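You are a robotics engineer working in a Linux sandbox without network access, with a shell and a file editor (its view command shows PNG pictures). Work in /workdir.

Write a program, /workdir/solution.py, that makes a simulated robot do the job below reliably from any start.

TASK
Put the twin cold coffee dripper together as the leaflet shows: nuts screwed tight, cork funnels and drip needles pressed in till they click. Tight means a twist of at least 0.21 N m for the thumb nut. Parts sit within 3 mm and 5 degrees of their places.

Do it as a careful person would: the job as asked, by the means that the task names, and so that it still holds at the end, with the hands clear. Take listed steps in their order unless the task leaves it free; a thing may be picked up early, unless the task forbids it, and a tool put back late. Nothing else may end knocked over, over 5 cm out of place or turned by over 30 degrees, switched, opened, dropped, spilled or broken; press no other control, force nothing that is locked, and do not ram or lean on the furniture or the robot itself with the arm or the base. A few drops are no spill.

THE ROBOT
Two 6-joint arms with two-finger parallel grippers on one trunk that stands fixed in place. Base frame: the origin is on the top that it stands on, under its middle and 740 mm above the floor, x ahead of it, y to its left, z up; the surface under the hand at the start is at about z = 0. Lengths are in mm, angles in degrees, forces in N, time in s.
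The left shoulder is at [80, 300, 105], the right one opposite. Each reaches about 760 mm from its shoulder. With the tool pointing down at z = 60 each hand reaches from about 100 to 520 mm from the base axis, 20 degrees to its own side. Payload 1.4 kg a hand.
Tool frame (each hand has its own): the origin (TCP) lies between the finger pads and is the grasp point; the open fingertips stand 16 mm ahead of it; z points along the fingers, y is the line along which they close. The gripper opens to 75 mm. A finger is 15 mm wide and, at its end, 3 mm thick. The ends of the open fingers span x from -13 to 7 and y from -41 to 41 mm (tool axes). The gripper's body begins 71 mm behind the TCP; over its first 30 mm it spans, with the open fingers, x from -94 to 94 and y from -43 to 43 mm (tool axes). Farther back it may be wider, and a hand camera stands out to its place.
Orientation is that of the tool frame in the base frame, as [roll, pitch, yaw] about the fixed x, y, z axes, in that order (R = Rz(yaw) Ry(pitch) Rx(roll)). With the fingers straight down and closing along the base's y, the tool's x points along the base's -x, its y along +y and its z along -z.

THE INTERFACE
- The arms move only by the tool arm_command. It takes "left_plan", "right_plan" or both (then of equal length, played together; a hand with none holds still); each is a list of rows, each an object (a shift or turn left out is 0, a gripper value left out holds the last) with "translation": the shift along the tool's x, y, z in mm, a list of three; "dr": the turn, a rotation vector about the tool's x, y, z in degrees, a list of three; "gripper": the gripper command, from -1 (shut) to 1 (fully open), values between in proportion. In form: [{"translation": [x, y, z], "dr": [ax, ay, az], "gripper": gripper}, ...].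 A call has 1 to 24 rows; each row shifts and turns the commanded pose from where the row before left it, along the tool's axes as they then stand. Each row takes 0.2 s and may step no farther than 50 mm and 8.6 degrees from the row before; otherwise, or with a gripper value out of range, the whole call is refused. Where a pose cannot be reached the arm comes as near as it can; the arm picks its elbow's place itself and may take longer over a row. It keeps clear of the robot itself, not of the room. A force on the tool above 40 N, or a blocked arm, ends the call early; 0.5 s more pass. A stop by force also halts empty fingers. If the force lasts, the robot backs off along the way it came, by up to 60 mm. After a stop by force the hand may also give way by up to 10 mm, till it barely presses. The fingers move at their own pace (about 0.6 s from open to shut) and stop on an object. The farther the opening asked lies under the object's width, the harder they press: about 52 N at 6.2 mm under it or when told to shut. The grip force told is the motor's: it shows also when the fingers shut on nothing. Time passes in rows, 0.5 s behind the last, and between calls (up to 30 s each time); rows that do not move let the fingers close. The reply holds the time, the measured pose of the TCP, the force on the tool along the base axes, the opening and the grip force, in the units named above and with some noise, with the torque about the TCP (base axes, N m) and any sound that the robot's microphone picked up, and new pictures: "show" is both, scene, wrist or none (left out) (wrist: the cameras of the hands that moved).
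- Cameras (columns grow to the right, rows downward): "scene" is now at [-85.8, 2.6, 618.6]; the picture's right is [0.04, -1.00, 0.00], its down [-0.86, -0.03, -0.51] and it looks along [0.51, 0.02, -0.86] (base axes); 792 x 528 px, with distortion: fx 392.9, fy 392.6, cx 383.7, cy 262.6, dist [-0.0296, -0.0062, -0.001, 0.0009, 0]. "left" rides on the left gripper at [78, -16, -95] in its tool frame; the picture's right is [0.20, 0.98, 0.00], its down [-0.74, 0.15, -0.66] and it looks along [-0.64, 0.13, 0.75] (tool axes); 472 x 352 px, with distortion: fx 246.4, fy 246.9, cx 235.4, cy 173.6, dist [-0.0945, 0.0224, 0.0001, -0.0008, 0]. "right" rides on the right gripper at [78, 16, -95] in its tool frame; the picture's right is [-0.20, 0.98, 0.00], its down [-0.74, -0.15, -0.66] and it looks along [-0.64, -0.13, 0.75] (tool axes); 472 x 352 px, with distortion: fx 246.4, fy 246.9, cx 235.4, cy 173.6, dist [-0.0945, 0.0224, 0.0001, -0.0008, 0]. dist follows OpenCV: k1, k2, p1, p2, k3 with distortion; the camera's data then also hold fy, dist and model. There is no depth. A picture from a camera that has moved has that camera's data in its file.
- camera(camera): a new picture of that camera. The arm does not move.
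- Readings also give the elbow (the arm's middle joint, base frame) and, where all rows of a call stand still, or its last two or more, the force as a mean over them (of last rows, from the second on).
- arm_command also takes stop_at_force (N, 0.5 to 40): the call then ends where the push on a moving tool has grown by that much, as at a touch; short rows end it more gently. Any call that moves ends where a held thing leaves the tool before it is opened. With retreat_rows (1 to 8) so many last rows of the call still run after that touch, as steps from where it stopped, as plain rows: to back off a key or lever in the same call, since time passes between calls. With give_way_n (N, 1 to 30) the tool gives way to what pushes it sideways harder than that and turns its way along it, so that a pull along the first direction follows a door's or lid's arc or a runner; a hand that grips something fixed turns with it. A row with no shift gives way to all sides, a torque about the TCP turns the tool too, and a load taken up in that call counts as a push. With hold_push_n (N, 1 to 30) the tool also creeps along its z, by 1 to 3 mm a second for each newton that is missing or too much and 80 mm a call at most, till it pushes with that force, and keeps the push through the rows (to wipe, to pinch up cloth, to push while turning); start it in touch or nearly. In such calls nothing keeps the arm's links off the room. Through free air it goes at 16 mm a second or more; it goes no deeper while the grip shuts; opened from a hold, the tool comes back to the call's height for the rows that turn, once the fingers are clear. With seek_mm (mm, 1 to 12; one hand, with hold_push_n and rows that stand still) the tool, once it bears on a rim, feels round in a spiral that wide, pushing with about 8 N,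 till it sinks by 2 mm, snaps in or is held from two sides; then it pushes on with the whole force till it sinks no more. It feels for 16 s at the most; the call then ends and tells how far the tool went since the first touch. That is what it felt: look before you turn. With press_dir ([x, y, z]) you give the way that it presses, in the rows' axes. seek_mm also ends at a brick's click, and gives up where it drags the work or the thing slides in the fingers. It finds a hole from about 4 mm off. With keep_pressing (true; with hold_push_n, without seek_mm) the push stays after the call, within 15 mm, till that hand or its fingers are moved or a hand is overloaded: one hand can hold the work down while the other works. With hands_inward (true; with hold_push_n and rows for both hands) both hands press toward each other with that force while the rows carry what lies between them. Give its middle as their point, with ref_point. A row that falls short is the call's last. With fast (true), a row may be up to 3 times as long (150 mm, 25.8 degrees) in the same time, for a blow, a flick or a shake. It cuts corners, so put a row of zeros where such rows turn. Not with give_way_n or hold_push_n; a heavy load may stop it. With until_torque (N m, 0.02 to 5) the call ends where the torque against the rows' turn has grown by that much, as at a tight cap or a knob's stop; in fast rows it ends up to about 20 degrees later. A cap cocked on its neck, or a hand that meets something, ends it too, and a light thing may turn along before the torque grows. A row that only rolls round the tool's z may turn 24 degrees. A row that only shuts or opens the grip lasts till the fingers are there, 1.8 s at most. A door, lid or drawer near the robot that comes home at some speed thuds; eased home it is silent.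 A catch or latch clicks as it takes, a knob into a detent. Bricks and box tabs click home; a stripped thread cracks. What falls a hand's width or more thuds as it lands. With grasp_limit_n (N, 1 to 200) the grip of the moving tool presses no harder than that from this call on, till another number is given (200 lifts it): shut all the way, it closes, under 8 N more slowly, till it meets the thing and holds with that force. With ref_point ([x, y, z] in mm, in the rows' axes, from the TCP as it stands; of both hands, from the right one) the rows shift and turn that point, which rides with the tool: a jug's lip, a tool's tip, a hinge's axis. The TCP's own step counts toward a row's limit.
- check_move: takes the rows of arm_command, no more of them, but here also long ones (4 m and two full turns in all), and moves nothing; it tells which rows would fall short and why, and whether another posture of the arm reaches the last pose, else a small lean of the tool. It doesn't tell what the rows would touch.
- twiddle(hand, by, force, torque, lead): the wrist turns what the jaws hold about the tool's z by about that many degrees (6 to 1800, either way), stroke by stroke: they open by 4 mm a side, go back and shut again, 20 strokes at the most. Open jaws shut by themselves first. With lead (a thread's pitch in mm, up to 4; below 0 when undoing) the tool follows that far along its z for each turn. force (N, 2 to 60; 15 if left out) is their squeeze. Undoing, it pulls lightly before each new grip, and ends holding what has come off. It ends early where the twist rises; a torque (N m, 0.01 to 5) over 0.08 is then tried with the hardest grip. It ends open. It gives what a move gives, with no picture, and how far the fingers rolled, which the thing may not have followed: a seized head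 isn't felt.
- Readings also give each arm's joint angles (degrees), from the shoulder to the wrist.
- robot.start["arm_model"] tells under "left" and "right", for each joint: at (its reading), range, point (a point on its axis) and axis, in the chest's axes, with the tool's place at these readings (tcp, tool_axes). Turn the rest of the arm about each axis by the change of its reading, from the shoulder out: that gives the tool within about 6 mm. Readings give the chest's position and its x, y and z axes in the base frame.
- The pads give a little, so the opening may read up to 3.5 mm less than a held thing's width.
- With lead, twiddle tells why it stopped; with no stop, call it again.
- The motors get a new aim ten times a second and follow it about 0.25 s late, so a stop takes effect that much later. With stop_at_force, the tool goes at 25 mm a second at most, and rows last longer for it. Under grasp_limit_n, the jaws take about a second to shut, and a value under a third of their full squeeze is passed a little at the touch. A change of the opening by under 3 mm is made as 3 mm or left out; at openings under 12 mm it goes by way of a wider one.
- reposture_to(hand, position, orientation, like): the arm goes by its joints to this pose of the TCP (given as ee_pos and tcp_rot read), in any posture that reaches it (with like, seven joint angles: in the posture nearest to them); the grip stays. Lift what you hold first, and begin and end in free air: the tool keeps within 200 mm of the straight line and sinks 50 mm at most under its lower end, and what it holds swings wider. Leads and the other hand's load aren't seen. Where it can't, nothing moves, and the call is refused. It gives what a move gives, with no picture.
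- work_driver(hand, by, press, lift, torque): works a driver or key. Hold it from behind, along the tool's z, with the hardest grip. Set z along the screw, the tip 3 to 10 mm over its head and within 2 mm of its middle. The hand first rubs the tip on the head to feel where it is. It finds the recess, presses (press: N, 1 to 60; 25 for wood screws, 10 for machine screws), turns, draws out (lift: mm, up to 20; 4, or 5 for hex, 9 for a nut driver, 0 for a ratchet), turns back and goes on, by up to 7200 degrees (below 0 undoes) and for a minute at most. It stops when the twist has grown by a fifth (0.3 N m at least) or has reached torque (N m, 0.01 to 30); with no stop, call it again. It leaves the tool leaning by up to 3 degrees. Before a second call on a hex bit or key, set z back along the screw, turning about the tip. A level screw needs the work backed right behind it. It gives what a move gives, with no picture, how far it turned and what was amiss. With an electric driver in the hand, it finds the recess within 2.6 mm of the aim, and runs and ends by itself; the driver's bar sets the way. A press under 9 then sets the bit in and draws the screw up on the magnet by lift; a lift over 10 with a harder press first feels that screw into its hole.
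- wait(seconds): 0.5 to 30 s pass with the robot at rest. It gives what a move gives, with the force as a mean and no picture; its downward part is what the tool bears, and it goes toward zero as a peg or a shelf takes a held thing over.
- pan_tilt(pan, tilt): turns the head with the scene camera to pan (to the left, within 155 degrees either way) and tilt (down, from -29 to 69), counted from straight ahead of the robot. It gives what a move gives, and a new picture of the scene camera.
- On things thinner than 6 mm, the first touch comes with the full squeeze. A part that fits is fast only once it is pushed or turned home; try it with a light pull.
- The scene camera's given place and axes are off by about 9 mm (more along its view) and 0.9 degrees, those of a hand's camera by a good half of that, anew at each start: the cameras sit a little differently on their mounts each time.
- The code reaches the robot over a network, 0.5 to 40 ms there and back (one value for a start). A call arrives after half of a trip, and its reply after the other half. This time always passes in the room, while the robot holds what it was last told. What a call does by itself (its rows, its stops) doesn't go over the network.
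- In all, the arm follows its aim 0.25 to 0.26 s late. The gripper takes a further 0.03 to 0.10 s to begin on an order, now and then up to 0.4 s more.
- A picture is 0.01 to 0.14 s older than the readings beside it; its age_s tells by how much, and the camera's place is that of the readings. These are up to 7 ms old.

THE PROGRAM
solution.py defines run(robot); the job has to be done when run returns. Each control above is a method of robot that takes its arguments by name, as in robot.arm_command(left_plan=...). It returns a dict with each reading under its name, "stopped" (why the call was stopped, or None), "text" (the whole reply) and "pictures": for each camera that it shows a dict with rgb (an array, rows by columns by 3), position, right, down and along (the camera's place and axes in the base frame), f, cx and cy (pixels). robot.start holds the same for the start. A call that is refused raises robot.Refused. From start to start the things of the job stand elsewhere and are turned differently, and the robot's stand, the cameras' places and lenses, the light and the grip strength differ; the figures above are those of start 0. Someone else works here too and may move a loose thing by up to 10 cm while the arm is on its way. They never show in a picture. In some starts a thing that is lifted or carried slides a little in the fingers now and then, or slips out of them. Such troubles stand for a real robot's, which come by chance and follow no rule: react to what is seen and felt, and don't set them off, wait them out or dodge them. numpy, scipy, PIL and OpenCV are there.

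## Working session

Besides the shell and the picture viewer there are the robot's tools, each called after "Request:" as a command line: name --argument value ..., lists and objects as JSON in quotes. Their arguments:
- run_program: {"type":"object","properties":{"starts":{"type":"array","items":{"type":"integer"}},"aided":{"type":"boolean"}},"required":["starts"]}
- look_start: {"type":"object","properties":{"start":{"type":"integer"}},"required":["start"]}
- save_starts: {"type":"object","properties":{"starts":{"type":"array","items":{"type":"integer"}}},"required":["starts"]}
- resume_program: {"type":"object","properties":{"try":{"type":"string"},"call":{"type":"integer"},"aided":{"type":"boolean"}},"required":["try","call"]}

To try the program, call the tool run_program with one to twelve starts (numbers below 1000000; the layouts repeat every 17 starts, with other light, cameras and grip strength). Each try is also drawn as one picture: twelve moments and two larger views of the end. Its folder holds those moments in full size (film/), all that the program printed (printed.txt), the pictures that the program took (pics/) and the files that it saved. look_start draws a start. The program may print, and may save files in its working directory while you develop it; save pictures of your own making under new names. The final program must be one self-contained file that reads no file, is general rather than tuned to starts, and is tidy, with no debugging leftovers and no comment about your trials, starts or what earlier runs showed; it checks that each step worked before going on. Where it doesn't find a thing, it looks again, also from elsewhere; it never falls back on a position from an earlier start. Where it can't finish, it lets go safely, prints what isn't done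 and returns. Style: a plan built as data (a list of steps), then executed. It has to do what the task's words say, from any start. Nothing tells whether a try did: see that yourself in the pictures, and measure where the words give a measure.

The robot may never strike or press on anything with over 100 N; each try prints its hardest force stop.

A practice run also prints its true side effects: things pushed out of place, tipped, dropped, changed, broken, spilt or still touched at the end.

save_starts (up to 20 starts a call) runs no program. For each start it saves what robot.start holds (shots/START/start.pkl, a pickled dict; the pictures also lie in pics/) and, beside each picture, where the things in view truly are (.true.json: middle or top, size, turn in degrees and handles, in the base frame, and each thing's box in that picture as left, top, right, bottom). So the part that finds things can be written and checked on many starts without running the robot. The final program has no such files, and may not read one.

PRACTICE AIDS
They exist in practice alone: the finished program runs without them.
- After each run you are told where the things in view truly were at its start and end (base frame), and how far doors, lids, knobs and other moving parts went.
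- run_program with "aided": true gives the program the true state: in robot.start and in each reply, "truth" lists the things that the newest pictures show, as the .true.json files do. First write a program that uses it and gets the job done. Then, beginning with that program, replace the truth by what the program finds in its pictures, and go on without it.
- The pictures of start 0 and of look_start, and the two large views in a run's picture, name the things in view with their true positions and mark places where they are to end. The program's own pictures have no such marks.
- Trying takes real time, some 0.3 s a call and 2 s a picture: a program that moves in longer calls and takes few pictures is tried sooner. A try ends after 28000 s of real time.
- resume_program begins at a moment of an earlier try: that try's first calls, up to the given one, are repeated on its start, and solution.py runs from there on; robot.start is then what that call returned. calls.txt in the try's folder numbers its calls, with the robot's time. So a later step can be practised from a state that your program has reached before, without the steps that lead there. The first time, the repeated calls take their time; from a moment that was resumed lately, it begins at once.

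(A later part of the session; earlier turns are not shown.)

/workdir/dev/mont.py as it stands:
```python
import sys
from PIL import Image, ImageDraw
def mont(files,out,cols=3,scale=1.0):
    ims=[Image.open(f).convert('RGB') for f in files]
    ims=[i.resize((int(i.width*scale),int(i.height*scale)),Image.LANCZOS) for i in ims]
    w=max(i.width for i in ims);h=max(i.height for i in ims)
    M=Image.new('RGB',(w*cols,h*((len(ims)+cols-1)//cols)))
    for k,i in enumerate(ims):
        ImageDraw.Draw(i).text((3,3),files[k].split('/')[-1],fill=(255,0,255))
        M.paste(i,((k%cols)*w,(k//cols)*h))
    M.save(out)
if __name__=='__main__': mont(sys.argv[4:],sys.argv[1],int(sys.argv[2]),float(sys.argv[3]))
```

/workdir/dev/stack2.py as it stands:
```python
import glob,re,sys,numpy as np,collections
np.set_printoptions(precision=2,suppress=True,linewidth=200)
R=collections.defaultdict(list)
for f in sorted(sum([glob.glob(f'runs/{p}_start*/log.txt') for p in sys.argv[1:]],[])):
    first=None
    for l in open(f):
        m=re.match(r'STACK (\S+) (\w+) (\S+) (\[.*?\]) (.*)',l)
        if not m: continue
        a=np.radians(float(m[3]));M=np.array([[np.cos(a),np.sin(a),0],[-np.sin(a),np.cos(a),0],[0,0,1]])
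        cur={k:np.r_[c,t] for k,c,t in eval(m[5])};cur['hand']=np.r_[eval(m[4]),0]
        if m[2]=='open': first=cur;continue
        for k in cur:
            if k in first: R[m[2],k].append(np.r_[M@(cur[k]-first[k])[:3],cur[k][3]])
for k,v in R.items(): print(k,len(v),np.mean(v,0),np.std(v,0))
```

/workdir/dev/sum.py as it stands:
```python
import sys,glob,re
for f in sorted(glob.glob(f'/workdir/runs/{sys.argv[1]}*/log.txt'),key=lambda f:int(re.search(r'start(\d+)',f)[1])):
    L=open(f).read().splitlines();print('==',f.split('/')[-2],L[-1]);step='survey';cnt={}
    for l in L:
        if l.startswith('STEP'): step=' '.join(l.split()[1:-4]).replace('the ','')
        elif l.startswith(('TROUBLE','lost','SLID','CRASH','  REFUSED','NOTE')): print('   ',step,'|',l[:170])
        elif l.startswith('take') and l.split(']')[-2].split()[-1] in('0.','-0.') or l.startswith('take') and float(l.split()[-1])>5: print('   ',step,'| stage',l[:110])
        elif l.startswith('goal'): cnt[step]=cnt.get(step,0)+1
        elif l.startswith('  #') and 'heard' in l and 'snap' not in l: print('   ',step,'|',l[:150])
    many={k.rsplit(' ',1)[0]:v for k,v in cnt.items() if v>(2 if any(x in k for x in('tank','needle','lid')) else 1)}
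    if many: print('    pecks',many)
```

```bash
cd /workdir; python3 dev/sum.py 060 | cut -c1-200; python3 dev/stack2.py 060
```

```text
== 060_start67 END sim 579.7 real 835 cpu 61 rss 333
    fit right nut state_211.pkl | stage take nut [145.08 266.35   0.  ] right 31.31 38.0 130.0 to [460. -40.   0.] 0.0
    fit right nut state_211.pkl | TROUBLE fit the right nut the right arm fell short
    fit right nut state_211.pkl | TROUBLE fit the right nut the right arm was stopped in row 1 (right hand): the arm was blocked (arm near the robot's body); the commanded pose is now the measured one
    fit right nut state_221.pkl | stage take nut [142.27 269.31   0.  ] right 32.29 38.0 120.0 to [460. -40.   0.] 0.0
    fit right nut state_221.pkl | TROUBLE fit the right nut the right arm fell short
    fit right nut state_227.pkl | stage take nut [140.7  270.91   0.  ] right 31.19 46.0 110.0 to [460. -40.   0.] 0.0
    fit right nut state_227.pkl | lost nut [144.37 272.27   0.  ]
    fit right nut state_227.pkl | stage take nut [143.87 273.48   0.  ] right 28.15 46.0 100.0 to [460. -40.   0.] 0.0
    fit right nut state_227.pkl | TROUBLE fit the right nut the right arm fell short
    fit right nut state_236.pkl | stage take nut [141.79 273.33   0.  ] right 27.23 46.0 120.0 to [460. -40.   0.] 0.0
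    fit right nut state_236.pkl | TROUBLE fit the right nut the right arm fell short
    fit right nut state_236.pkl | TROUBLE fit the right nut the right arm fell short
    fit right nut state_245.pkl | stage take nut [138.97 274.36   0.  ] right 28.92 30.0 -40.0 to [400. -40.   0.] 0.0
    fit right nut state_245.pkl | stage take nut [146.9  268.55   0.  ] right 29.73 38.0 90.0 to [460. -40.   0.] 0.0
    fit right nut state_245.pkl | TROUBLE fit the right nut the right arm fell short
    fit right nut state_253.pkl | stage take nut [142.84 272.6    0.  ] right 25.34 38.0 110.0 to [460. -40.   0.] 0.0
    fit right nut state_253.pkl | TROUBLE fit the right nut the right arm fell short
== 060_start68 END sim 1128.2 real 1793 cpu 78 rss 334
    fit right flask state_35.pkl | lost flask [ 232.77 -336.75    0.  ]
== 060_start69 END sim 1225.2 real 1878 cpu 86 rss 334
    fit right flask state_39.pkl | lost nut [204.94 307.89  -0.  ]
    fit right cork state_95.pkl | stage take cork [ 630.79 -210.29   -0.  ] right 39.19 46.0 -0.0 to [140. -80.   0.] 0.0
== 060_start70 END sim 265.9 real 313 cpu 53 rss 349
    fit right flask state_37.pkl | lost flask [ 673.26 -217.92    0.  ]
    fit right flask state_37.pkl | TROUBLE fit the right flask no flask is to be found
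== 060_start71 END sim 1103.4 real 1802 cpu 89 rss 334
    fit right needle state_470.pkl | SLID [-4.28  6.16  2.42] 8.66
    pecks {'fit right nut': 3, 'fit right needle': 3}
== 060_start72 END sim 1231.7 real 2019 cpu 81 rss 332
    fit right nut state_237.pkl | TROUBLE fit the right nut the right arm was stopped in row 6 (right hand): the held thing left the tool; the commanded pose is now the measured one
    fit right nut state_237.pkl | lost nut [345.76 138.16  43.66]
    pecks {'fit left leg': 2, 'fit left needle': 3}
== 060_start73 END sim 1058.9 real 1705 cpu 81 rss 334
    tighten left nut state_179.pkl | TROUBLE tighten the left nut the fingers lost the nut
== 060_start74 END sim 724.5 real 1045 cpu 106 rss 335
    fit left nut state_153.pkl | TROUBLE fit the left nut the right arm was stopped in row 10 (right hand): the held thing left the tool; the commanded pose is now the measured one
    fit left nut state_153.pkl | lost nut [140.34 -52.54  95.35]
    fit right nut state_221.pkl | stage take nut [  69.51 -115.24   16.  ] left 8.34 135.0 30.0 to [140.    8.   13.3] 90.0
    fit right nut state_221.pkl | TROUBLE fit the right nut the left hand has come down on something
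    fit right nut state_235.pkl | stage take nut [  68.49 -117.7    16.  ] left 5.34 135.0 40.0 to [140.    8.   13.3] 90.0
    fit right nut state_235.pkl | TROUBLE fit the right nut the left hand has come down on something
    fit right nut state_242.pkl | stage take nut [  68.14 -118.02   16.  ] left 5.34 140.0 20.0 to [140.    8.   13.3] 90.0
    fit right nut state_242.pkl | stage take nut [141.19   4.16  13.3 ] right 40.88 45.0 90.0 to [ 140. -560.    0.] 0.0
    fit right nut state_242.pkl | TROUBLE fit the right nut the right arm was stopped in row 6 (right hand): the held thing left the tool; the commanded pose is now the measured one
    fit right nut state_242.pkl | lost nut [ 131.88 -564.27   34.65]
    fit right nut state_271.pkl | stage take nut [  72.52 -643.32   16.  ] right -9.04 135.0 -170.0 to [140.   -8.   13.3] 90.0
    fit right nut state_271.pkl | TROUBLE fit the right nut the right hand has come down on something
    fit right nut state_282.pkl | stage take nut [  73.2  -646.58   16.  ] right -9.04 135.0 -180.0 to [140.   -8.   13.3] 90.0
    fit right nut state_282.pkl | TROUBLE fit the right nut the right hand has come down on something
    fit right nut state_289.pkl | stage take nut [  73.26 -646.36   16.  ] right -9.04 135.0 150.0 to [140.   -8.   13.3] 90.0
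    fit right nut state_289.pkl | TROUBLE fit the right nut the right hand has come down on something
    fit right nut state_296.pkl | stage take nut [  73.07 -646.81   16.  ] right -9.04 135.0 140.0 to [140.   -8.   13.3] 90.0
    fit right nut state_296.pkl | TROUBLE fit the right nut the right hand has come down on something
    fit right nut state_303.pkl | stage take nut [  73.17 -646.56   16.  ] right -9.04 135.0 170.0 to [140.   -8.   13.3] 90.0
    fit right nut state_303.pkl | TROUBLE fit the right nut the right hand has come down on something
== 060_start75 END sim 1354.5 real 2077 cpu 127 rss 387
    fit right leg state_152.pkl | SLID [  8.73  -1.12 -27.86] 32.67
    fit right leg state_152.pkl | TROUBLE fit the right leg the leg has slid in the fingers
    fit left nut state_199.pkl | SLID [-1.69 -1.81 -8.1 ] 28.97
    fit left nut state_199.pkl | TROUBLE fit the left nut the nut has slid in the fingers
    fit right nut state_271.pkl | stage take nut [150.36 311.02  -0.  ] left 37.1 15.0 50.0 to [ 340. -100.    0.] 0.0
    fit right cup state_371.pkl | SLID [-7.14  4.07 -4.43] 78.97
    fit right cup state_371.pkl | TROUBLE fit the right cup the cup has slid in the fingers
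    fit right cup state_371.pkl | SLID [ 0.05  0.28 -6.91] 72.37
    fit right lid state_572.pkl | stage take lid [466.16  39.06  -0.  ] right 30.14 20.0 10.0 to [ 420. -100.    0.] 0.0
    pecks {'fit right needle': 3}
== 060_start76 END sim 1321.5 real 2146 cpu 90 rss 334
    fit right needle state_474.pkl | SLID [-2.39  9.34  2.01] 19.53
    fit right needle state_474.pkl | TROUBLE fit the right needle the needle does not go in
    pecks {'fit right tank': 5, 'fit right needle': 7}
('shut', 'tank') 14 [ 0.01 -0.1   0.    0.  ] [0.03 0.36 0.   0.  ]
('shut', 'cup') 14 [0. 0. 0. 0.] [0. 0. 0. 0.]
('shut', 'hand') 14 [ 0.05  0.21 -0.21  0.  ] [0.31 0.23 0.48 0.  ]
('click', 'tank') 14 [ 0.26 -0.18  0.    0.  ] [0.45 0.44 0.38 0.  ]
('click', 'cup') 14 [0.12 0.04 0.   0.  ] [0.29 0.21 0.   0.  ]
('click', 'hand') 14 [-1.28 -0.17 -5.19  0.  ] [0.93 0.78 0.83 0.  ]
('relax', 'tank') 14 [ 1.2  -0.32  0.71  0.14] [0.79 0.64 0.45 0.35]
('relax', 'cup') 14 [0.74 0.01 0.   0.  ] [0.56 0.46 0.   0.  ]
('relax', 'hand') 14 [ 0.72 -0.18 -1.57  0.  ] [0.6 0.7 0.4 0. ]
('free', 'tank') 14 [ 1.23 -0.34  0.    0.  ] [0.85 0.7  0.   0.  ]
('free', 'cup') 14 [0.67 0.02 0.   0.  ] [0.59 0.46 0.   0.  ]
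('free', 'hand') 14 [ 0.69 -0.18 -1.44  0.  ] [0.63 0.68 0.43 0.  ]
('shut', 'needle') 7 [0.19 0.16 0.   0.29] [0.29 0.65 0.   0.45]
('click', 'needle') 7 [ 0.39 -0.05 -1.    0.29] [0.34 0.76 0.   0.45]
('relax', 'needle') 7 [ 1.15 -0.16 -1.    0.29] [0.83 0.49 0.   0.45]
('free', 'needle') 7 [ 1.22 -0.21 -1.    0.  ] [0.95 0.65 0.   0.  ]
```

```bash
cd /workdir; cat src/f*.py
```

```text
# ---------------------------------------------------------------------------
# What stands where
# ---------------------------------------------------------------------------
# Things that lie ready in a fixed arrangement: the height at which each stands, and what it holds.
FIXTURES = {
    "base": (0, []),
    "shelf": (12, []),
    "leg rack": (0, [("leg", shift(0, side * 50, 4)) for side in (1, -1)]),
    "needle rack": (0, [("needle", shift(0, side * 28, 8)) for side in (1, -1)]),
}
LOOSE_KINDS = ("tank", "cork", "filter", "lid", "flask", "cup", "nut")  # these stand on the bare table
FLAT_KINDS = (*FIXTURES, "shelf rest")
SURE = {"cup": 0.46, "flask": 0.28, "leg": 0.46, "tank": 0.42}  # credit from which a find counts, where it is less than usual
VIEW_WOBBLE = [0.6, 0.6, 0.6, 0.12, 0.12, 0.12]  # how far one view may be from what its carrier tells


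def sure(kind):
    return SURE.get(kind, 0.58)


def vacant(places, things, gap):
    """Which places on the table are at least so far from the things."""
    free = np.ones(len(places), bool)
    for thing in things:
        free &= thing.distance(places * [1, 1, 0] + UP * (thing.foot[2] + 0.6 * thing.shape.height)) > gap
    return free


def fit_together(views, things, carriers, reaches, move_things=True):
    """Fit the errors of the cameras' carriers, and the places of the things, to all the views at once."""
    poses = [thing.pose for thing in things]
    freedoms = [[15, 15] + [2] * (not thing.shape.round) for thing in things] if move_things else []
    spreads = [carrier.ERROR_SPREAD for carrier in carriers] + [VIEW_WOBBLE] * len(views) + freedoms
    ends = np.cumsum([len(spread) for spread in spreads])
    last = [None] * len(spreads)

    def assign(values):
        parts = np.split(values, ends[:-1])
        changed = [not np.array_equal(part, old) for part, old in zip(parts, last)]
        last[:] = parts
        for carrier, errors in zip(carriers, parts):
            carrier.errors = errors
        for k, view in enumerate(views, len(carriers)):
            if changed[k] or any(changed[:len(carriers)]):
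                view.pose = view.carrier.camera(view.reading) @ nudge(parts[k])
        for k, (thing, pose, _) in enumerate(zip(things, poses, freedoms), len(carriers) + len(views)):
            if changed[k]:
                thing.pose = pose @ standing(*parts[k][:2], 0, *parts[k][2:])

    start = np.zeros(ends[-1])
    start[:ends[len(carriers) - 1]] = np.concatenate([carrier.errors for carrier in carriers])
    pairs = [(view, thing) for view in views for thing in things if len(view.visible_edges(thing, things)[0]) > 10]
    if pairs:
        adjust(pairs, things, assign, np.concatenate(spreads), reaches, start)


def overall_agreement(view, things, others):
    """The share of all the things' edges that a view bears out."""
    shares, counts = np.transpose([view.agreement(thing, others) for thing in things])
    return shares @ counts / max(counts.sum(), 150)


def locate_camera(view, things, target, spread):
    """Correct the pose of a view by the things that it shows, which lie around a target."""
    poses = [thing.pose for thing in things]
    frame = shift(*target - view.eye) @ view.pose
    step = align([view], things, things, frame, spread, (5, 4, 3, 2), search=True)
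    for thing, pose in zip(things, poses):
        thing.pose = pose
    view.pose = inv(frame @ nudge(step) @ inv(frame)) @ view.pose


def calibrate(arm, views):
    """Set an arm's errors so that they explain where its camera was found to be."""
    def misfit(errors):
        arm.errors = errors
        offs = [difference(view.pose, arm.camera(view.reading), view.eye + 300 * view.pose[:3, 2]) for view in views]
        return np.r_[(np.array(offs) / [2, 2, 2, 0.5, 0.5, 0.5]).ravel(), errors / arm.ERROR_SPREAD]

    arm.errors = least_squares(misfit, arm.errors, max_nfev=8).x


def bare_table(view, things):
    """Which pixels show nothing but the table, and which tell nothing because something known is in front."""
    light, red, blue = cv2.split(cv2.GaussianBlur(view.colours(things), (0, 0), 1.5))
    odd = (np.abs(red) > 0.04) | (np.abs(blue) > 0.05) | (blue - red > 0.04) | (light < -0.7) | (light > 0.4)
    odd |= norm(cv2.GaussianBlur(view.grain, (0, 0), 1.0), axis=2) > 0.5
    known = copy(view)
    known.masked = view.masked.copy()
    for thing in things + ROBOT_BODY[1:]:
        known.mask_hull(apply(thing.pose, thing.shape.surface), 7)
    covered = known.masked > 0
    wide = cv2.morphologyEx(np.uint8(~odd | covered), cv2.MORPH_OPEN, cv2.getStructuringElement(cv2.MORPH_ELLIPSE, (15, 15)))
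    return (cv2.dilate(wide * ~covered, np.ones((5, 5))) > 0) & ~covered, covered


class Clutter:
    """Whatever else stands on the table: columns on the places that are not bare, as high as they could be."""

    CELL, CORNER, COUNT = 10.0, np.array([0.0, -900.0, 0.0]), (86, 181, 46)
    TALLEST = 190.0  # in the working area; behind it the leaflets rise higher, leaning back
    BACK, SLOPE = 510.0, 2.2

    def __init__(self, views, things, furniture):
        self.furniture = furniture  # things of a known shape that count as clutter
        points = self.CORNER + self.CELL * np.moveaxis(np.indices(self.COUNT), 0, -1)
        clear, seen = np.zeros((2, *self.COUNT), bool)
        for view in views:
            bare, covered = bare_table(view, things)
            pixels, shown = view.spots(points)
            clear |= shown & (sample(np.float32(bare), pixels) > 0.5)
            seen |= shown & (sample(np.float32(covered), pixels) < 0.5)
        x, height = points[:, :1, :1, 0], points[..., 2]
        taken = ndimage.binary_opening(seen[..., 0] & ~clear[..., 0] & (x[..., 0] > 50), np.ones((3, 3)))
        taken |= ndimage.binary_closing(taken, np.ones((1, 14))) & ~clear[..., 0] & (x[..., 0] > self.BACK)
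        possible = taken[..., None] & ~clear & (height <= np.where(x > self.BACK, self.SLOPE * (x - self.BACK), self.TALLEST))
        solid = np.cumsum(possible[..., ::-1], -1)[..., ::-1] > 0
        for thing in furniture:
            solid |= thing.distance(points) < 0
        self.field = self.CELL * (ndimage.distance_transform_edt(~solid) - ndimage.distance_transform_edt(solid))

    def near(self, points, reach):
        return points[..., 0] > 0

    def distance(self, points):
        index = np.moveaxis((points - self.CORNER) / self.CELL, -1, 0)
        return ndimage.map_coordinates(self.field, index, order=1, mode="nearest") - self.CELL / 2


class World:
    """The things on the table, as far as they have been seen."""

    def __init__(self):
        self.things = []
        self.hints = []  # (credit, thing, eye) for places that deserve a closer look
        self.lost_at = None  # where the last thing went missing
        self.searched = True  # since then
        self.lost_kinds = set()  # parts of these kinds may have landed on their heads
        self.overviews = []  # scene views from before anything was touched
        self.first_seen = []  # the things as they stood when they were found
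        self.surveyed = {}  # the poses of the fixtures at the end of the survey, by kind
        self.clutter = None
        self.fitted = {}  # by kind and place

    def of_kind(self, kind):
        return [thing for thing in self.things if thing.kind == kind]

    @property
    def base(self):
        return self.of_kind("base")[0]

    def seat(self, kind, place):
        return self.base.pose @ shift(0, place, SEATS[kind].height)

    def missing(self, kinds=LOOSE_KINDS):
        return [kind for kind in kinds if len(self.of_kind(kind)) < len(SEATS[kind].places)]

    def level_at(self, place):
        """The height of the top of whatever is under a place."""
        heights = np.arange(0, place[2], 3.0)
        column = np.c_[np.tile(place[:2], (len(heights), 1)), heights]
        return heights[np.min([thing.distance(column) for thing in self.things], 0) < 4].max(initial=0.0)

    def on_base(self, thing):
        return self.base.distance(thing.middle * [1, 1, 0] + 10 * UP) < 10

    def astray(self, thing):
        """Whether a part that is not fitted lies in the way, or does not stand straight."""
        return tilt_of(thing.pose) > 0.5 or self.on_base(thing)

    def near_base(self, places, reach=500):
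        return np.abs(apply(inv(self.base.pose), places)[..., 1]) < reach

    def add(self, thing):
        self.things.append(thing)
        self.first_seen.append(thing if thing.kind in FIXTURES else copy(thing))

    def lose(self, thing):
        DEV("lost", thing.kind, thing.foot)
        self.things.remove(thing)
        self.lost_kinds.add(thing.kind)
        self.lost_at, self.searched, self.hints = thing.middle, False, []

    def map_clutter(self):
        self.clutter = Clutter(self.overviews, self.first_seen, self.find_stand())

    def find_stand(self):
        """The wire stand of the kit to the left, which is too airy to show as clutter; in a list that is empty if it is not there."""
        frame = Thing("frame", self.base.pose @ shift(y=420), Shape([Block(53, 53, 0, 135)]))
        align(self.overviews, [frame], self.first_seen, frame.pose, [25, 25, 0, 0, 0, 2], search=True)
        DEV("stand", inv(self.base.pose)[:2] @ frame.pose[:, 3], [view.bears_out(frame, self.first_seen) for view in self.overviews])
        return [Thing("pump stand", frame.pose)] * any(view.bears_out(frame, self.first_seen) > 0.25 for view in self.overviews)

    def find_fixtures(self, view):
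        """Add the fixtures that a scene view shows; tells whether all are known now."""
        colours = view.colours(self.things)
        for kind, (z, contents) in FIXTURES.items():
            if self.of_kind(kind):
                continue
            if kind == "base":
                yaws, wanted = np.arange(-45, 46, 3.0), on_table
            else:
                yaws = yaw_of(self.base.pose) + np.arange(-24, 25, 3.0)
                wanted = lambda places: self.near_base(places) & vacant(places, self.things, 15)
            finds = find(view, colours, kind, [standing(0, 0, z, yaw) for yaw in yaws], wanted, self.things, most=3)
            DEV("fixture", kind, [(score, thing.foot) for score, thing in finds])
            if not finds or finds[0][0] < 0.5:
                return False
            fixture = finds[0][1]
            for thing in [fixture] + [Thing(name, fixture.pose @ place) for name, place in contents]:
                self.add(thing)
            fit_together([view], self.things, [view.carrier], (3, 2, 1.5))
        return True

    def find_missing(self, view):
        """Add the loose things that a view shows and that are not known yet; a faint one has to be seen from two sides."""
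        colours = view.colours(self.things) if self.missing() else None
        for kind in self.missing():
            wanted = lambda places: self.near_base(places) & vacant(places, self.things + ROBOT_BODY, 12)
            for credit, thing in find(view, colours, kind, [np.eye(4)], wanted, self.things):
                if credit < 0.6 * sure(kind) or not vacant(thing.foot[None], self.things, 12)[0]:
                    continue
                hinted = any(other.kind == kind and norm(other.foot - thing.foot) < 12 and norm(eye - view.eye) > 80 for _, other, eye in self.hints)
                if (hinted or credit > sure(kind)) and kind in self.missing():
                    DEV("found", kind, thing.foot, credit)
                    self.add(thing)
                else:
                    self.hints.append((credit / sure(kind), thing, view.eye))

    def find_fallen(self, view, kind):
        """What in a view could be a missing part, wherever and however it has come to rest, with its share of a sure credit; best first."""
        colours = view.colours(self.things)

        def free(middles):
            room = np.min([thing.distance(middles) for thing in self.things + ROBOT_BODY], 0)
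            return (room > 3) & view.unhidden(middles, opaque(self.things))

        finds = find(view, colours, kind, all_stances(kind, 0), free, self.things)
        for flat in self.things:
            top = flat.foot[2] + flat.shape.height
            if flat.kind in FLAT_KINDS and flat.distance(np.r_[self.lost_at[:2], top]) < 70:
                over = lambda middles: free(middles) & (flat.distance(middles * [1, 1, 0] + top * UP) < 3)
                finds += find(view, colours, kind, all_stances(kind, top), over, self.things, most=3)
        homes = [self.of_kind(rack)[0].pose @ place for rack in FIXTURES for held, place in FIXTURES[rack][1] if held == kind]
        for pose in homes + [self.seat(kind, place) for place in SEATS[kind].places]:
            if all(norm(pose[:3, 3] - other.foot) > 20 for other in self.of_kind(kind)):
                thing = Thing(kind, pose)
                finds.append((refit(view.suited_to(kind), likeness(colours, kind), thing, self.things) or 0.0, thing))
        finds.sort(key=lambda item: -item[0])
        DEV("fallen", kind, [(round(credit, 2), thing.middle, round(tilt_of(thing.pose))) for credit, thing in finds[:4]])
        return [(credit / sure(kind), thing) for credit, thing in finds if credit > 0.6 * sure(kind)]

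    def review(self, view, things):
        """Bring the places of things up to date with a view, and lose those that are gone; tells whether all were as known."""
        colours, as_known = view.colours(self.things), True
        for thing in things:
            trial = copy(thing)
            others = [other for other in self.things if other is not thing]
            if view.unhidden(apply(thing.pose, LOOKS[thing.kind].probes), others).mean() < 0.7:
                continue
            credit = refit(view.suited_to(thing.kind), likeness(colours, thing.kind), trial, others, spread=5)
            DEV("review", thing.kind, thing.foot, trial.foot - thing.foot, credit)
            if credit is not None and credit > 0.6 * sure(thing.kind):
                as_known &= norm(trial.foot - thing.foot) < 8
                thing.pose = trial.pose
            elif credit is not None and credit < 0.4 * sure(thing.kind):
                as_known = False
                self.lose(thing)
        return as_known

    def next_look(self, kinds, views, tried):
        """Where to look for missing things: at the best hint, or where the views show least of the table."""
        for _, thing, _ in sorted(self.hints, key=lambda hint: -hint[0]):
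            if thing.kind in kinds and vacant(thing.foot[None], self.things, 12)[0] and all(norm(place - thing.foot) > 40 for place in tried):
                return thing.foot
        places = np.array([(x, y, 10) for x in range(-30, 740, 20) for y in range(-780, 781, 20)], float)
        places = places[self.near_base(places, 420) & vacant(places, self.things + ROBOT_BODY, 20)]
        looks = sum(view.unhidden(places, self.things) * min(1, 450 / norm(view.eye - places, axis=1).min()) for view in views)
        looks = looks + sum(norm(places - place, axis=1) < 70 for place in tried)
        need = np.exp(-3.0 * looks) * np.where(self.clutter.distance(places) > -25, 1, 0.02)
        if self.lost_at is not None:
            need *= 1 + 40 * np.exp(-(norm((places - self.lost_at)[:, :2], axis=1) / 120) ** 4)
        return places[(np.exp(-norm(places[:, None] - places, axis=2) / 60) @ need).argmax()]
```

```bash
cd /workdir; grep -v "^  #" runs/060_start70/log.txt | cut -c1-260 | sed -n 1,200p | grep -v "thing \|errors\|calibration\|truth\|poise\|lower\|settle\|route"; ls runs/060_start70/*.jpg | tail -22 | tr '\n' ' '
```

```text
cwd /workdir/runs/060_start70
fixture base [(np.float64(0.8240271813458179), array([374.94,  78.48,   0.  ])), (np.float64(0.2876477609359546), array([375.43,  39.59,   0.  ])), (np.float64(0.24744875886854184), array([375.72, -20.71,   0.  ]))]
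fixture shelf [(np.float64(0.7655941639136364), array([242.59,  77.91,  12.  ])), (np.float64(0.33221538343113827), array([242.94,  15.41,  12.  ])), (np.float64(0.2876143523210723), array([242.31, 142.17,  12.  ]))]
fixture leg rack [(np.float64(0.7016454958319726), array([487.79,  78.43,   0.  ])), (np.float64(0.31971041506808806), array([487.5 ,  48.48,   0.  ])), (np.float64(0.19502090060320135), array([480.64,  97.16,   0.  ]))]
fixture needle rack [(np.float64(0.7557998911355711), array([ 226.88, -135.75,    0.  ])), (np.float64(0.29497365917738894), array([ 226.71, -112.84,    0.  ])), (np.float64(0.1598039134504474), array([ 590.69, -420.17,    0.  ]))]
found tank [284.82 415.42   0.  ] 0.76
found tank [ 331.5  -248.88    0.  ] 0.66
found cork [  86.56 -139.39    0.  ] 0.92
found cork [161.79 256.82   0.  ] 0.89
found filter [477.13 216.46   0.  ] 0.81
found filter [ 574.55 -198.1     0.  ] 0.75
found lid [ 368.99 -116.31    0.  ] 0.85
found lid [268.95 309.27   0.  ] 0.84
found flask [127.51 154.35   0.  ] 0.44
found cup [556.23 461.18   0.  ] 0.6
found cup [ 476.86 -216.6     0.  ] 0.58
found nut [162.68 -12.03   0.  ] 0.92
found nut [451.83 310.51   0.  ] 0.69
found flask [ 675.58 -219.84    0.  ] 0.19
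stand [ 19.18 427.43] [np.float64(0.4691795373854279), 0.0, np.float64(0.47176658345683836)]
   pic v001_overview.jpg
stand [ 19.36 427.83] [np.float64(0.4684574525500636), 0.0, np.float64(0.47331285827162706)]
STEP fit the left flask state_23.pkl sim 89.6 real 134
take flask [129.57 153.83  -0.  ] left 54.53 15.0 -30.0 to [368.06 128.75  19.  ] 0.0
review flask [129.57 153.83  -0.  ] [ 0.18 -1.57  0.  ] 0.34
review cork [163.26 256.3   -0.  ] [-0.52 -1.46 -0.  ] 0.89
review nut [163.56 -12.97  -0.  ] [ 0.32 -2.53 -0.  ] 0.69
   pic v008_approach.jpg
review flask [129.75 152.26  -0.  ] [-0.49  0.16  0.  ] 0.47
pinpoint [-0.78  0.34 -0.62]
   pic v009_look.jpg
gripped 53.1 [-1.43  0.24 -0.84 -0.19 -0.1  -0.19]
inhand [ 1.46  0.29  0.33  0.04 -0.38  0.02] 59.85 [ 2.16  0.33  2.7  -0.31  2.01  0.03] 53.12
   pic v010_inhand.jpg
bring 29.38 -29.93
inhand [ 1.44  0.04  0.5   0.11 -0.55  0.  ] 50.64 [-1.98 -0.02  1.04  0.13 -4.18  0.01] 44.69
   pic v011_inhand.jpg
inhand [ 1.16  0.25  0.67 -0.02 -0.58  0.01] 62.77 [-1.77 -0.05  1.03  0.23 -3.8   0.02] 57.36
   pic v012_inhand.jpg
locate [-1.28  0.16 -1.15 -0.   -0.29  0.27] 0.89 {}
   pic v013_seat.jpg
goal [0. 0. 0.] [-1.27  0.15 -1.16 -0.   -0.29  0.27]
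locate [-1.05  0.6  -0.77 -0.11  0.12  0.1 ] 0.89 {}
   pic v014_seat.jpg
VERIFY fit the left flask [-0.59  0.67  0.23 -0.02  0.06  0.  ] 0.52 0.52
   pic v015_verify.jpg
STEP fit the right flask state_37.pkl sim 121.4 real 170
take flask [ 673.26 -217.92    0.  ] right 36.0 45.0 10.0 to [368.17  28.75  19.  ] 0.0
review flask [ 673.26 -217.92    0.  ] [-6.56  0.51 -0.  ] 0.04
lost flask [ 673.26 -217.92    0.  ]
   pic v016_approach.jpg
search ['flask'] [ 673.26 -217.92   15.  ]
   pic v017_search.jpg
fallen flask [(np.float64(0.11), array([ 684.86, -216.66,   27.  ]), 90), (np.float64(0.11), array([ 664.64, -209.8 ,   27.  ]), 90), (np.float64(0.1), array([ 686.22, -216.1 ,   27.  ]), 90), (np.float64(0.1), array([ 667.62, -219.33,   36.  ]), 0)]
   pic v018_search.jpg
fallen flask [(np.float64(0.21), array([ 674.58, -217.15,   36.  ]), 0), (np.float64(0.2), array([ 688.5 , -220.84,   27.  ]), 90), (np.float64(0.19), array([ 688.1 , -220.77,   27.  ]), 90), (np.float64(0.18), array([ 675.2, -217.4,   36. ]), 180)]
free 0 [ 670.01 -217.57   35.41] 0.0 32.78 0
free 0 [ 670.69 -217.42   34.38] 0.37 31.35 0
free 0 [ 670.76 -217.35   34.25] 0.29 31.49 0
examined flask [ 674.58 -217.15   36.  ] [ 670.01 -217.57   34.81] 0.0 0.14
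   pic v019_examine.jpg
   pic v020_examine.jpg
search ['flask'] [ 50. 420.  15.]
search ['flask'] [-10. 220.  15.]
   pic v021_search.jpg
fallen flask [(np.float64(0.02), array([-30.09,  63.74,  27.  ]), 90), (np.float64(0.02), array([132.13, 106.73,  27.  ]), 90), (np.float64(0.01), array([116.13, 107.16,  27.  ]), 90), (np.float64(0.01), array([105.5 , 142.03,  27.  ]), 90)]
search ['flask'] [ 590. -180.   21.]
   pic v022_search.jpg
fallen flask [(np.float64(0.14), array([ 670.19, -219.36,   36.  ]), 180), (np.float64(0.12), array([ 670.08, -219.45,   36.  ]), 0), (np.float64(0.09), array([ 677.62, -213.13,   27.  ]), 90), (np.float64(0.08), array([ 678.99, -212.27,   27.  ]), 90)]
search ['flask'] [330. 460.  15.]
   pic v023_search.jpg
fallen flask [(0.0, array([368.17,  28.75,  55.  ]), 0)]
search ['flask'] [-10. 460.  15.]
search ['flask'] [ 270. -180.   15.]
   pic v024_search.jpg
fallen flask [(np.float64(0.07), array([367.85,  28.2 ,  55.  ]), 0)]
search ['flask'] [ 370. -300.   15.]
   pic v025_search.jpg
fallen flask [(0.0, array([368.17,  28.75,  55.  ]), 0)]
search ['flask'] [630. 480.  15.]
search ['flask'] [670. 380.  15.]
search ['flask'] [450. 180.  15.]
   pic v026_search.jpg
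fallen flask [(np.float64(0.14), array([369.63, 168.92,  27.  ]), 90), (np.float64(0.13), array([344.11, 145.97,  27.  ]), 90), (np.float64(0.11), array([365.9 , 154.35,  27.  ]), 90), (np.float64(0.06), array([337.95, 105.72,  27.  ]), 90)]
search ['flask'] [-30. 380.  15.]
search ['flask'] [30. 60. 15.]
   pic v027_search.jpg
fallen flask [(0.0, array([368.17,  28.75,  55.  ]), 0)]
search ['flask'] [ -10. -240.   15.]
   pic v028_search.jpg
fallen flask [(0.0, array([368.17,  28.75,  55.  ]), 0)]
search ['flask'] [ 130. -340.   15.]
   pic v029_search.jpg
fallen flask [(0.0, array([368.17,  28.75,  55.  ]), 0)]
TROUBLE fit the right flask no flask is to be found
FINAL [('shelf', [245.0, 70.0, 17.0], 0), ('leg', [490.0, 120.0, 76.0], 0), ('flask', [371.0, 121.0, 55.0], 0), ('cup', [560.0, 452.0, 34.0], 0), ('filter', [481.0, 207.0, 30.0], 0), ('tank', [289.0, 406.0, 48.0], 0), ('lid', [273.0, 300.0, 8.0], 0), ('leg', [
END sim 265.9 real 313 cpu 53 rss 349
runs/060_start70/v008_approach.jpg runs/060_start70/v009_look.jpg runs/060_start70/v010_inhand.jpg runs/060_start70/v011_inhand.jpg runs/060_start70/v012_inhand.jpg runs/060_start70/v013_seat.jpg runs/060_start70/v014_seat.jpg runs/060_start70/v015_verify.jpg runs/060_start70/v016_approach.jpg runs/060_start70/v017_search.jpg runs/060_start70/v018_search.jpg runs/060_start70/v019_examine.jpg runs/060_start70/v020_examine.jpg runs/060_start70/v021_search.jpg runs/060_start70/v022_search.jpg runs/060_start70/v023_search.jpg runs/060_start70/v024_search.jpg runs/060_start70/v025_search.jpg runs/060_start70/v026_search.jpg runs/060_start70/v027_search.jpg runs/060_start70/v028_search.jpg runs/060_start70/v029_search.jpg 
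```

```bash
cd /workdir; cat src/e*.py
```

```text
# ---------------------------------------------------------------------------
# Finding things in a picture by their colour and their edges
# ---------------------------------------------------------------------------
def ring(radius, *heights):
    return np.array([(radius * np.cos(a), radius * np.sin(a), z) for z in heights for a in np.arange(0, 2 * np.pi, 0.9)])


def strips(x, y, z):
    return np.array([(a, b, z) for a in (-x, x) for b in np.linspace(-y, y, 4)], float)


@dataclass(frozen=True)
class Look:
    """Points on a thing, and the colour that they show in the terms of View.colours()."""
    probes: np.ndarray
    colour: tuple
    spread: tuple
    brass: bool = False


BRASS_GLINT = (0.45, 0.08, 0.45), (0.25, 0.12, 0.25)
LOOKS = {
    "base": Look(strips(42, 132, 24), (-0.41, -0.01, -0.01), (0.15, 0.03, 0.03)),
    "shelf": Look(strips(24, 122, 10), (-0.38, 0.24, 0.17), (0.25, 0.07, 0.08)),
    "leg rack": Look(strips(28, 25, 18), (-0.20, 0.27, 0.44), (0.30, 0.06, 0.12)),
    "needle rack": Look(strips(9, 38, 24), (-0.17, 0.27, 0.43), (0.30, 0.06, 0.12)),
    "leg": Look(ring(4, 35, 95), (-1.05, 0.32, 0.30), (0.45, 0.09, 0.10)),
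    "needle": Look(ring(2, 78), (-0.90, 1.17, 0.14), (0.50, 0.35, 0.20)),
    "tank": Look(ring(18, 25, 75), (-0.75, -0.33, -0.29), (0.35, 0.12, 0.12)),
    "cork": Look(ring(19, 15), (0.07, 0.235, 0.435), (0.25, 0.05, 0.07)),
    "filter": Look(ring(16, 3), (-0.30, 0.23, 0.82), (0.35, 0.07, 0.25), brass=True),
    "nut": Look(ring(8, 15), (-0.20, 0.22, 0.87), (0.55, 0.08, 0.22), brass=True),
    "lid": Look(ring(19, 15), (-0.88, 0.02, 0.0), (0.35, 0.05, 0.05)),
    "cup": Look(ring(17, 30, 55), (-0.30, 0.008, 0.01), (0.70, 0.025, 0.035)),
    "flask": Look(ring(16, 12, 50), (-0.17, -0.038, 0.03), (0.25, 0.02, 0.025)),
}


def likeness(colours, kind):
    look = LOOKS[kind]
    shades = [(look.colour, look.spread)] + [BRASS_GLINT] * look.brass
    return np.exp(-0.5 * np.min([(((colours - np.float32(mean)) / np.float32(spread)) ** 2).sum(-1) for mean, spread in shades], 0))


def candidates(view, tint, kind, stance, places, tiles):
    """The best place in each tile of the picture for a thing in one stance, as (score, pose)."""
    probes = apply(stance, LOOKS[kind].probes)
    keep = np.flatnonzero(sum(sample(tint, view.project(places + probe)) for probe in probes[::3]) > 0.25 * len(probes[::3]))
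    colour = sample(tint, view.project(places[keep, None] + probes)).mean(1)
    keep, colour = keep[colour > 0.3], colour[colour > 0.3]
    found = []
    for tile in np.unique(tiles[keep]):
        here = tiles[keep] == tile
        spots = places[keep[here]]
        middle = spots.mean(0)
        thing = Thing(kind, shift(*middle) @ stance)
        spacing = max(thing.shape.extent / 14, 4 * norm(middle - view.eye) / view.focal[0])
        points, directions = thing.edges(view.eye, spacing)
        scores = view.alignment(points + (spots - middle)[:, None], view.normals(points, directions)).mean(1) * np.sqrt(colour[here])
        found.append((scores.max(), shift(*spots[scores.argmax()]) @ stance))
    return found


def credit_for(view, tint, thing, others):
    """From 0 to 1, how well a picture bears a thing out; None if too little of it shows."""
    probes = apply(thing.pose, LOOKS[thing.kind].probes)
    shown = view.unhidden(probes, others)
    if shown.mean() < 0.4 or len(view.visible_edges(thing, others)[0]) < 12:
        return None
    colour = sample(tint, view.project(probes[shown])).mean()
    return view.bears_out(thing, others) * max(colour, 0.12) ** 0.25  # in the hand's shadow the colour tells little


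def opaque(things, but=None):
    return [thing for thing in things if thing is not but and not thing.shape.clear]


def refit(view, tint, thing, others, spread=4.0):
    """Move a thing onto its edges, keeping its level, and tell its credit."""
    others, level = opaque(others, thing), thing.foot[2]
    if credit_for(view, tint, thing, others) is None:
        return None
    align([view], [thing], others, shift(*thing.middle), [spread, spread, min(spread * thing.shape.extent / 60, 5), 0, 0, 3 * thing.directed],
          (4, 3, 2, 1.5), search=spread > 4)
    credit, sight = credit_for(view, tint, thing, others), thing.middle - view.eye
    thing.pose = shift(*(level - thing.foot[2]) * np.r_[sight[:2] / min(sight[2], -0.5 * norm(sight)), 1]) @ thing.pose
    return credit


def find(view, colours, kind, stances, wanted, others, most=6):
    """Things of a kind that the picture shows with their middles where wanted() holds, best first, as (credit, thing)."""
    view, tint = view.suited_to(kind), likeness(colours, kind)
    pixels = view.pixel_grid(2)
    pixels = pixels[sample(cv2.dilate(tint, np.ones((15, 15))), pixels) > 0.2]
    found, levels = [], {}
    for stance in stances if len(pixels) else ():
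        middle = apply(stance, LOOKS[kind].probes.mean(0)).round()
        if middle[2] not in levels:
            middles = view.on_level(pixels, middle[2])
            keep = on_table(middles)
            keep[keep] = wanted(middles[keep]) & view.shows(middles[keep])
            levels[middle[2]] = middles[keep], (pixels[keep] // 48) @ [1, 100]
        middles, tiles = levels[middle[2]]
        found += candidates(view, tint, kind, stance, middles - middle, tiles)
    things = []
    for score, pose in sorted(found, key=lambda item: -item[0]):
        if len(things) < most and all(norm(pose[:3, 3] - thing.foot) > 15 for thing in things):
            things.append(Thing(kind, pose))
    return sorted([(refit(view, tint, thing, others) or 0.0, thing) for thing in things], key=lambda item: -item[0])


def pinpoint(views, thing, others):
    """The pose of a thing in terms of the arm that took some pictures of it, whose idea of the table's level may be off."""
    seen = thing.close_up()
    align([view.suited_to(thing.kind) for view in views], [seen], [other for other in others if other is not thing],
          shift(*thing.middle), [3, 3, 1.2, 0, 0, 2 * thing.directed], (4, 3, 2, 1.5), search=thing.shape.clear)
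    DEV("pinpoint", seen.foot - thing.foot)
    return seen.pose


# ---------------------------------------------------------------------------
# Things that have fallen, or have slid between the fingers
# ---------------------------------------------------------------------------
FALLEN_TILTS = {"flask": (90, 180), "cork": (85, 180), "leg": (90,), "nut": (90, 180), "cup": (74, 90, 180), "filter": (107,),
                "tank": (90, 180), "needle": (91.5,), "lid": (85, 180)}  # each kind is laid down at the first of its tilts
DISCS = ("cork", "lid")  # laid down on their edge, these tip over onto their foot


def resting(kind, tilt, yaw, level=0.0):
    """The pose of a thing that rests on a level, with its middle over the origin."""
    thing = Thing(kind, turn(Z, yaw) @ turn(X, tilt))
    return shift(*-thing.middle[:2], level - apply(thing.pose, thing.shape.surface)[:, 2].min() * (tilt > 0)) @ thing.pose


def all_stances(kind, level):
    """The ways in which a thing may have come to rest."""
    shape = SHAPES[kind]
    step = 5 if shape.extent > 100 else 10
    return ([resting(kind, 0, yaw, level) for yaw in range(0, 1 if shape.round else 180, step)]
            + [resting(kind, tilt, yaw, level) for tilt in FALLEN_TILTS.get(kind, ()) for yaw in range(0, 360 if tilt < 180 else 1, step)])


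def closed_end(view, thing):
    """Above zero where a glass vessel is more tinted at its foot, as it is by its bottom, than at its mouth."""
    discs = [apply(thing.pose, np.vstack([ring(radius, z) for radius in (5, 10, 15, 19)])) for z in (1, thing.shape.height - 1)]
    if not all(view.shows(disc).mean() > 0.5 for disc in discs):
        return 0.0
    colours, tint = view.colours([])[..., 1:], np.array(LOOKS[thing.kind].colour[1:])
    foot, mouth = (np.median(sample(colours, view.project(disc[view.shows(disc)])) @ tint) / (tint @ tint) for disc in discs)
    return foot - mouth


def fit_freely(views, thing, others):
    """A copy of a thing in the pose that fits some pictures best: tilted as it is thought to be, unless it clearly is not."""
    views, frame, trials = [view.suited_to(thing.kind) for view in views], shift(*thing.middle), []
    for yaw in (0,) if thing.upright else (0, 180):  # a lying thing may be the other way round
        for spread, trust in ([4, 4, 1.5, 0, 0, 4 * thing.directed], 1.08), ([4, 4, 4, 4, 4, 4], 1), ([7, 7, 8, 12, 12, 6], 1):
            trial = thing.close_up(frame @ turn(Z, yaw) @ inv(frame) @ thing.pose)
            align(views, [trial], others, frame, np.minimum(spread, 700 / thing.shape.extent), (4, 3, 2, 1.5), search=True)
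            support = sum(view.support(trial, others) for view in views)
            tint = sum(closed_end(view, trial) for view in views if thing.shape.clear and not thing.upright)
            trials.append((trust * (support + 60) + 40 * tint, trial))
            DEV("free", yaw, trial.middle, tilt_of(trial.pose), support, tint)
    return Thing(thing.kind, max(trials, key=lambda trial: trial[0])[1].pose)


def correct_way_up(views, thing, others):
    """Take a thing that stands on one end to stand on the other, if some pictures clearly speak for that; tells whether they do."""
    if 180 not in FALLEN_TILTS.get(thing.kind, ()) or abs(thing.pose[Z, Z]) < 0.9:
        return False
    views, others, fits = [view.suited_to(thing.kind) for view in views], [other for other in others if other is not thing], []
    turned = thing.pose @ shift(z=thing.shape.height) @ turn(X, 180)
    for trial in thing.close_up(), thing.close_up(turned):
        align(views, [trial], others, shift(*trial.middle), [3, 3, 1.2, 0, 0, 0], (4, 3, 2, 1.5), search=True)
        fits.append(np.sum([(view.support(trial, others), view.bears_out(trial, others)) for view in views], 0))
    DEV("way up", tilt_of(thing.pose), *fits)
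    if (fits[1] > fits[0] * [1, 1.05] + [32, 0]).all():
        thing.pose = turned
    return thing.pose is turned


def overall_credit(views, thing, others):
    credits = [credit_for(view.suited_to(thing.kind), likeness(view.colours(others), thing.kind), thing, opaque(others)) for view in views]
    return np.mean([credit for credit in credits if credit is not None] or [0.0])


def find_slide(view, thing, pads, others):
    """A copy of a held thing where it would be had it slid down or swung between the pads, and what speaks for that."""
    view, axis, across = view.suited_to(thing.kind), thing.pose[:3, 2], pads[:3, 1]
    frame = shift(*pads[:3, 3])
    frame[:3, :3] = Rotation.from_matrix(np.c_[np.cross(across, axis), across, axis]).as_matrix()
    reach = min(34, thing.shape.height + 6 - (pads[:3, 3] - thing.foot) @ axis)
    steps = np.array([(aside, 0, -down, 0, swing, 0) for aside in (-2, 0, 2) for down in np.arange(-4, max(reach, 4)) for swing in range(-14, 15, 2)])
    rates = view.rate(*thing.edges(view.eye, np.clip(thing.shape.extent / 50, 1.2, 3)), frame, steps, 1.0)

    def slight(step):
        return (np.abs(step[..., 2]) < 2.8) & (np.abs(step[..., 4]) < 3.5)

    def fitted(choice):
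        start = steps[np.where(choice, rates, -np.inf).argmax()]
        choice &= norm((steps - start) / [5, 1, 3, 1, 5, 1], axis=1) > 1
        trial = Thing(thing.kind, frame @ nudge(start) @ inv(frame) @ thing.pose)
        step = start + align([view], [trial], others, frame, [0.6, 0.5, 0.6, 0.5, 1, 0.5], (2, 1.5))
        return view.support(trial, others), step, trial

    steady, others_left = fitted(slight(steps)), ~slight(steps)
    support, step, slid = max((fitted(others_left) for _ in range(3)), key=lambda fit: fit[0])
    DEV("inhand", steady[1], steady[0], step, support)
    return slid, 0.0 if slight(step) else support - steady[0]
```

```bash
cd /workdir/runs/060_start70; python3 ../../dev/mont.py /tmp/m.jpg 2 0.8 v016_approach.jpg v017_search.jpg v019_examine.jpg v020_examine.jpg
```

```text
(no output)
```

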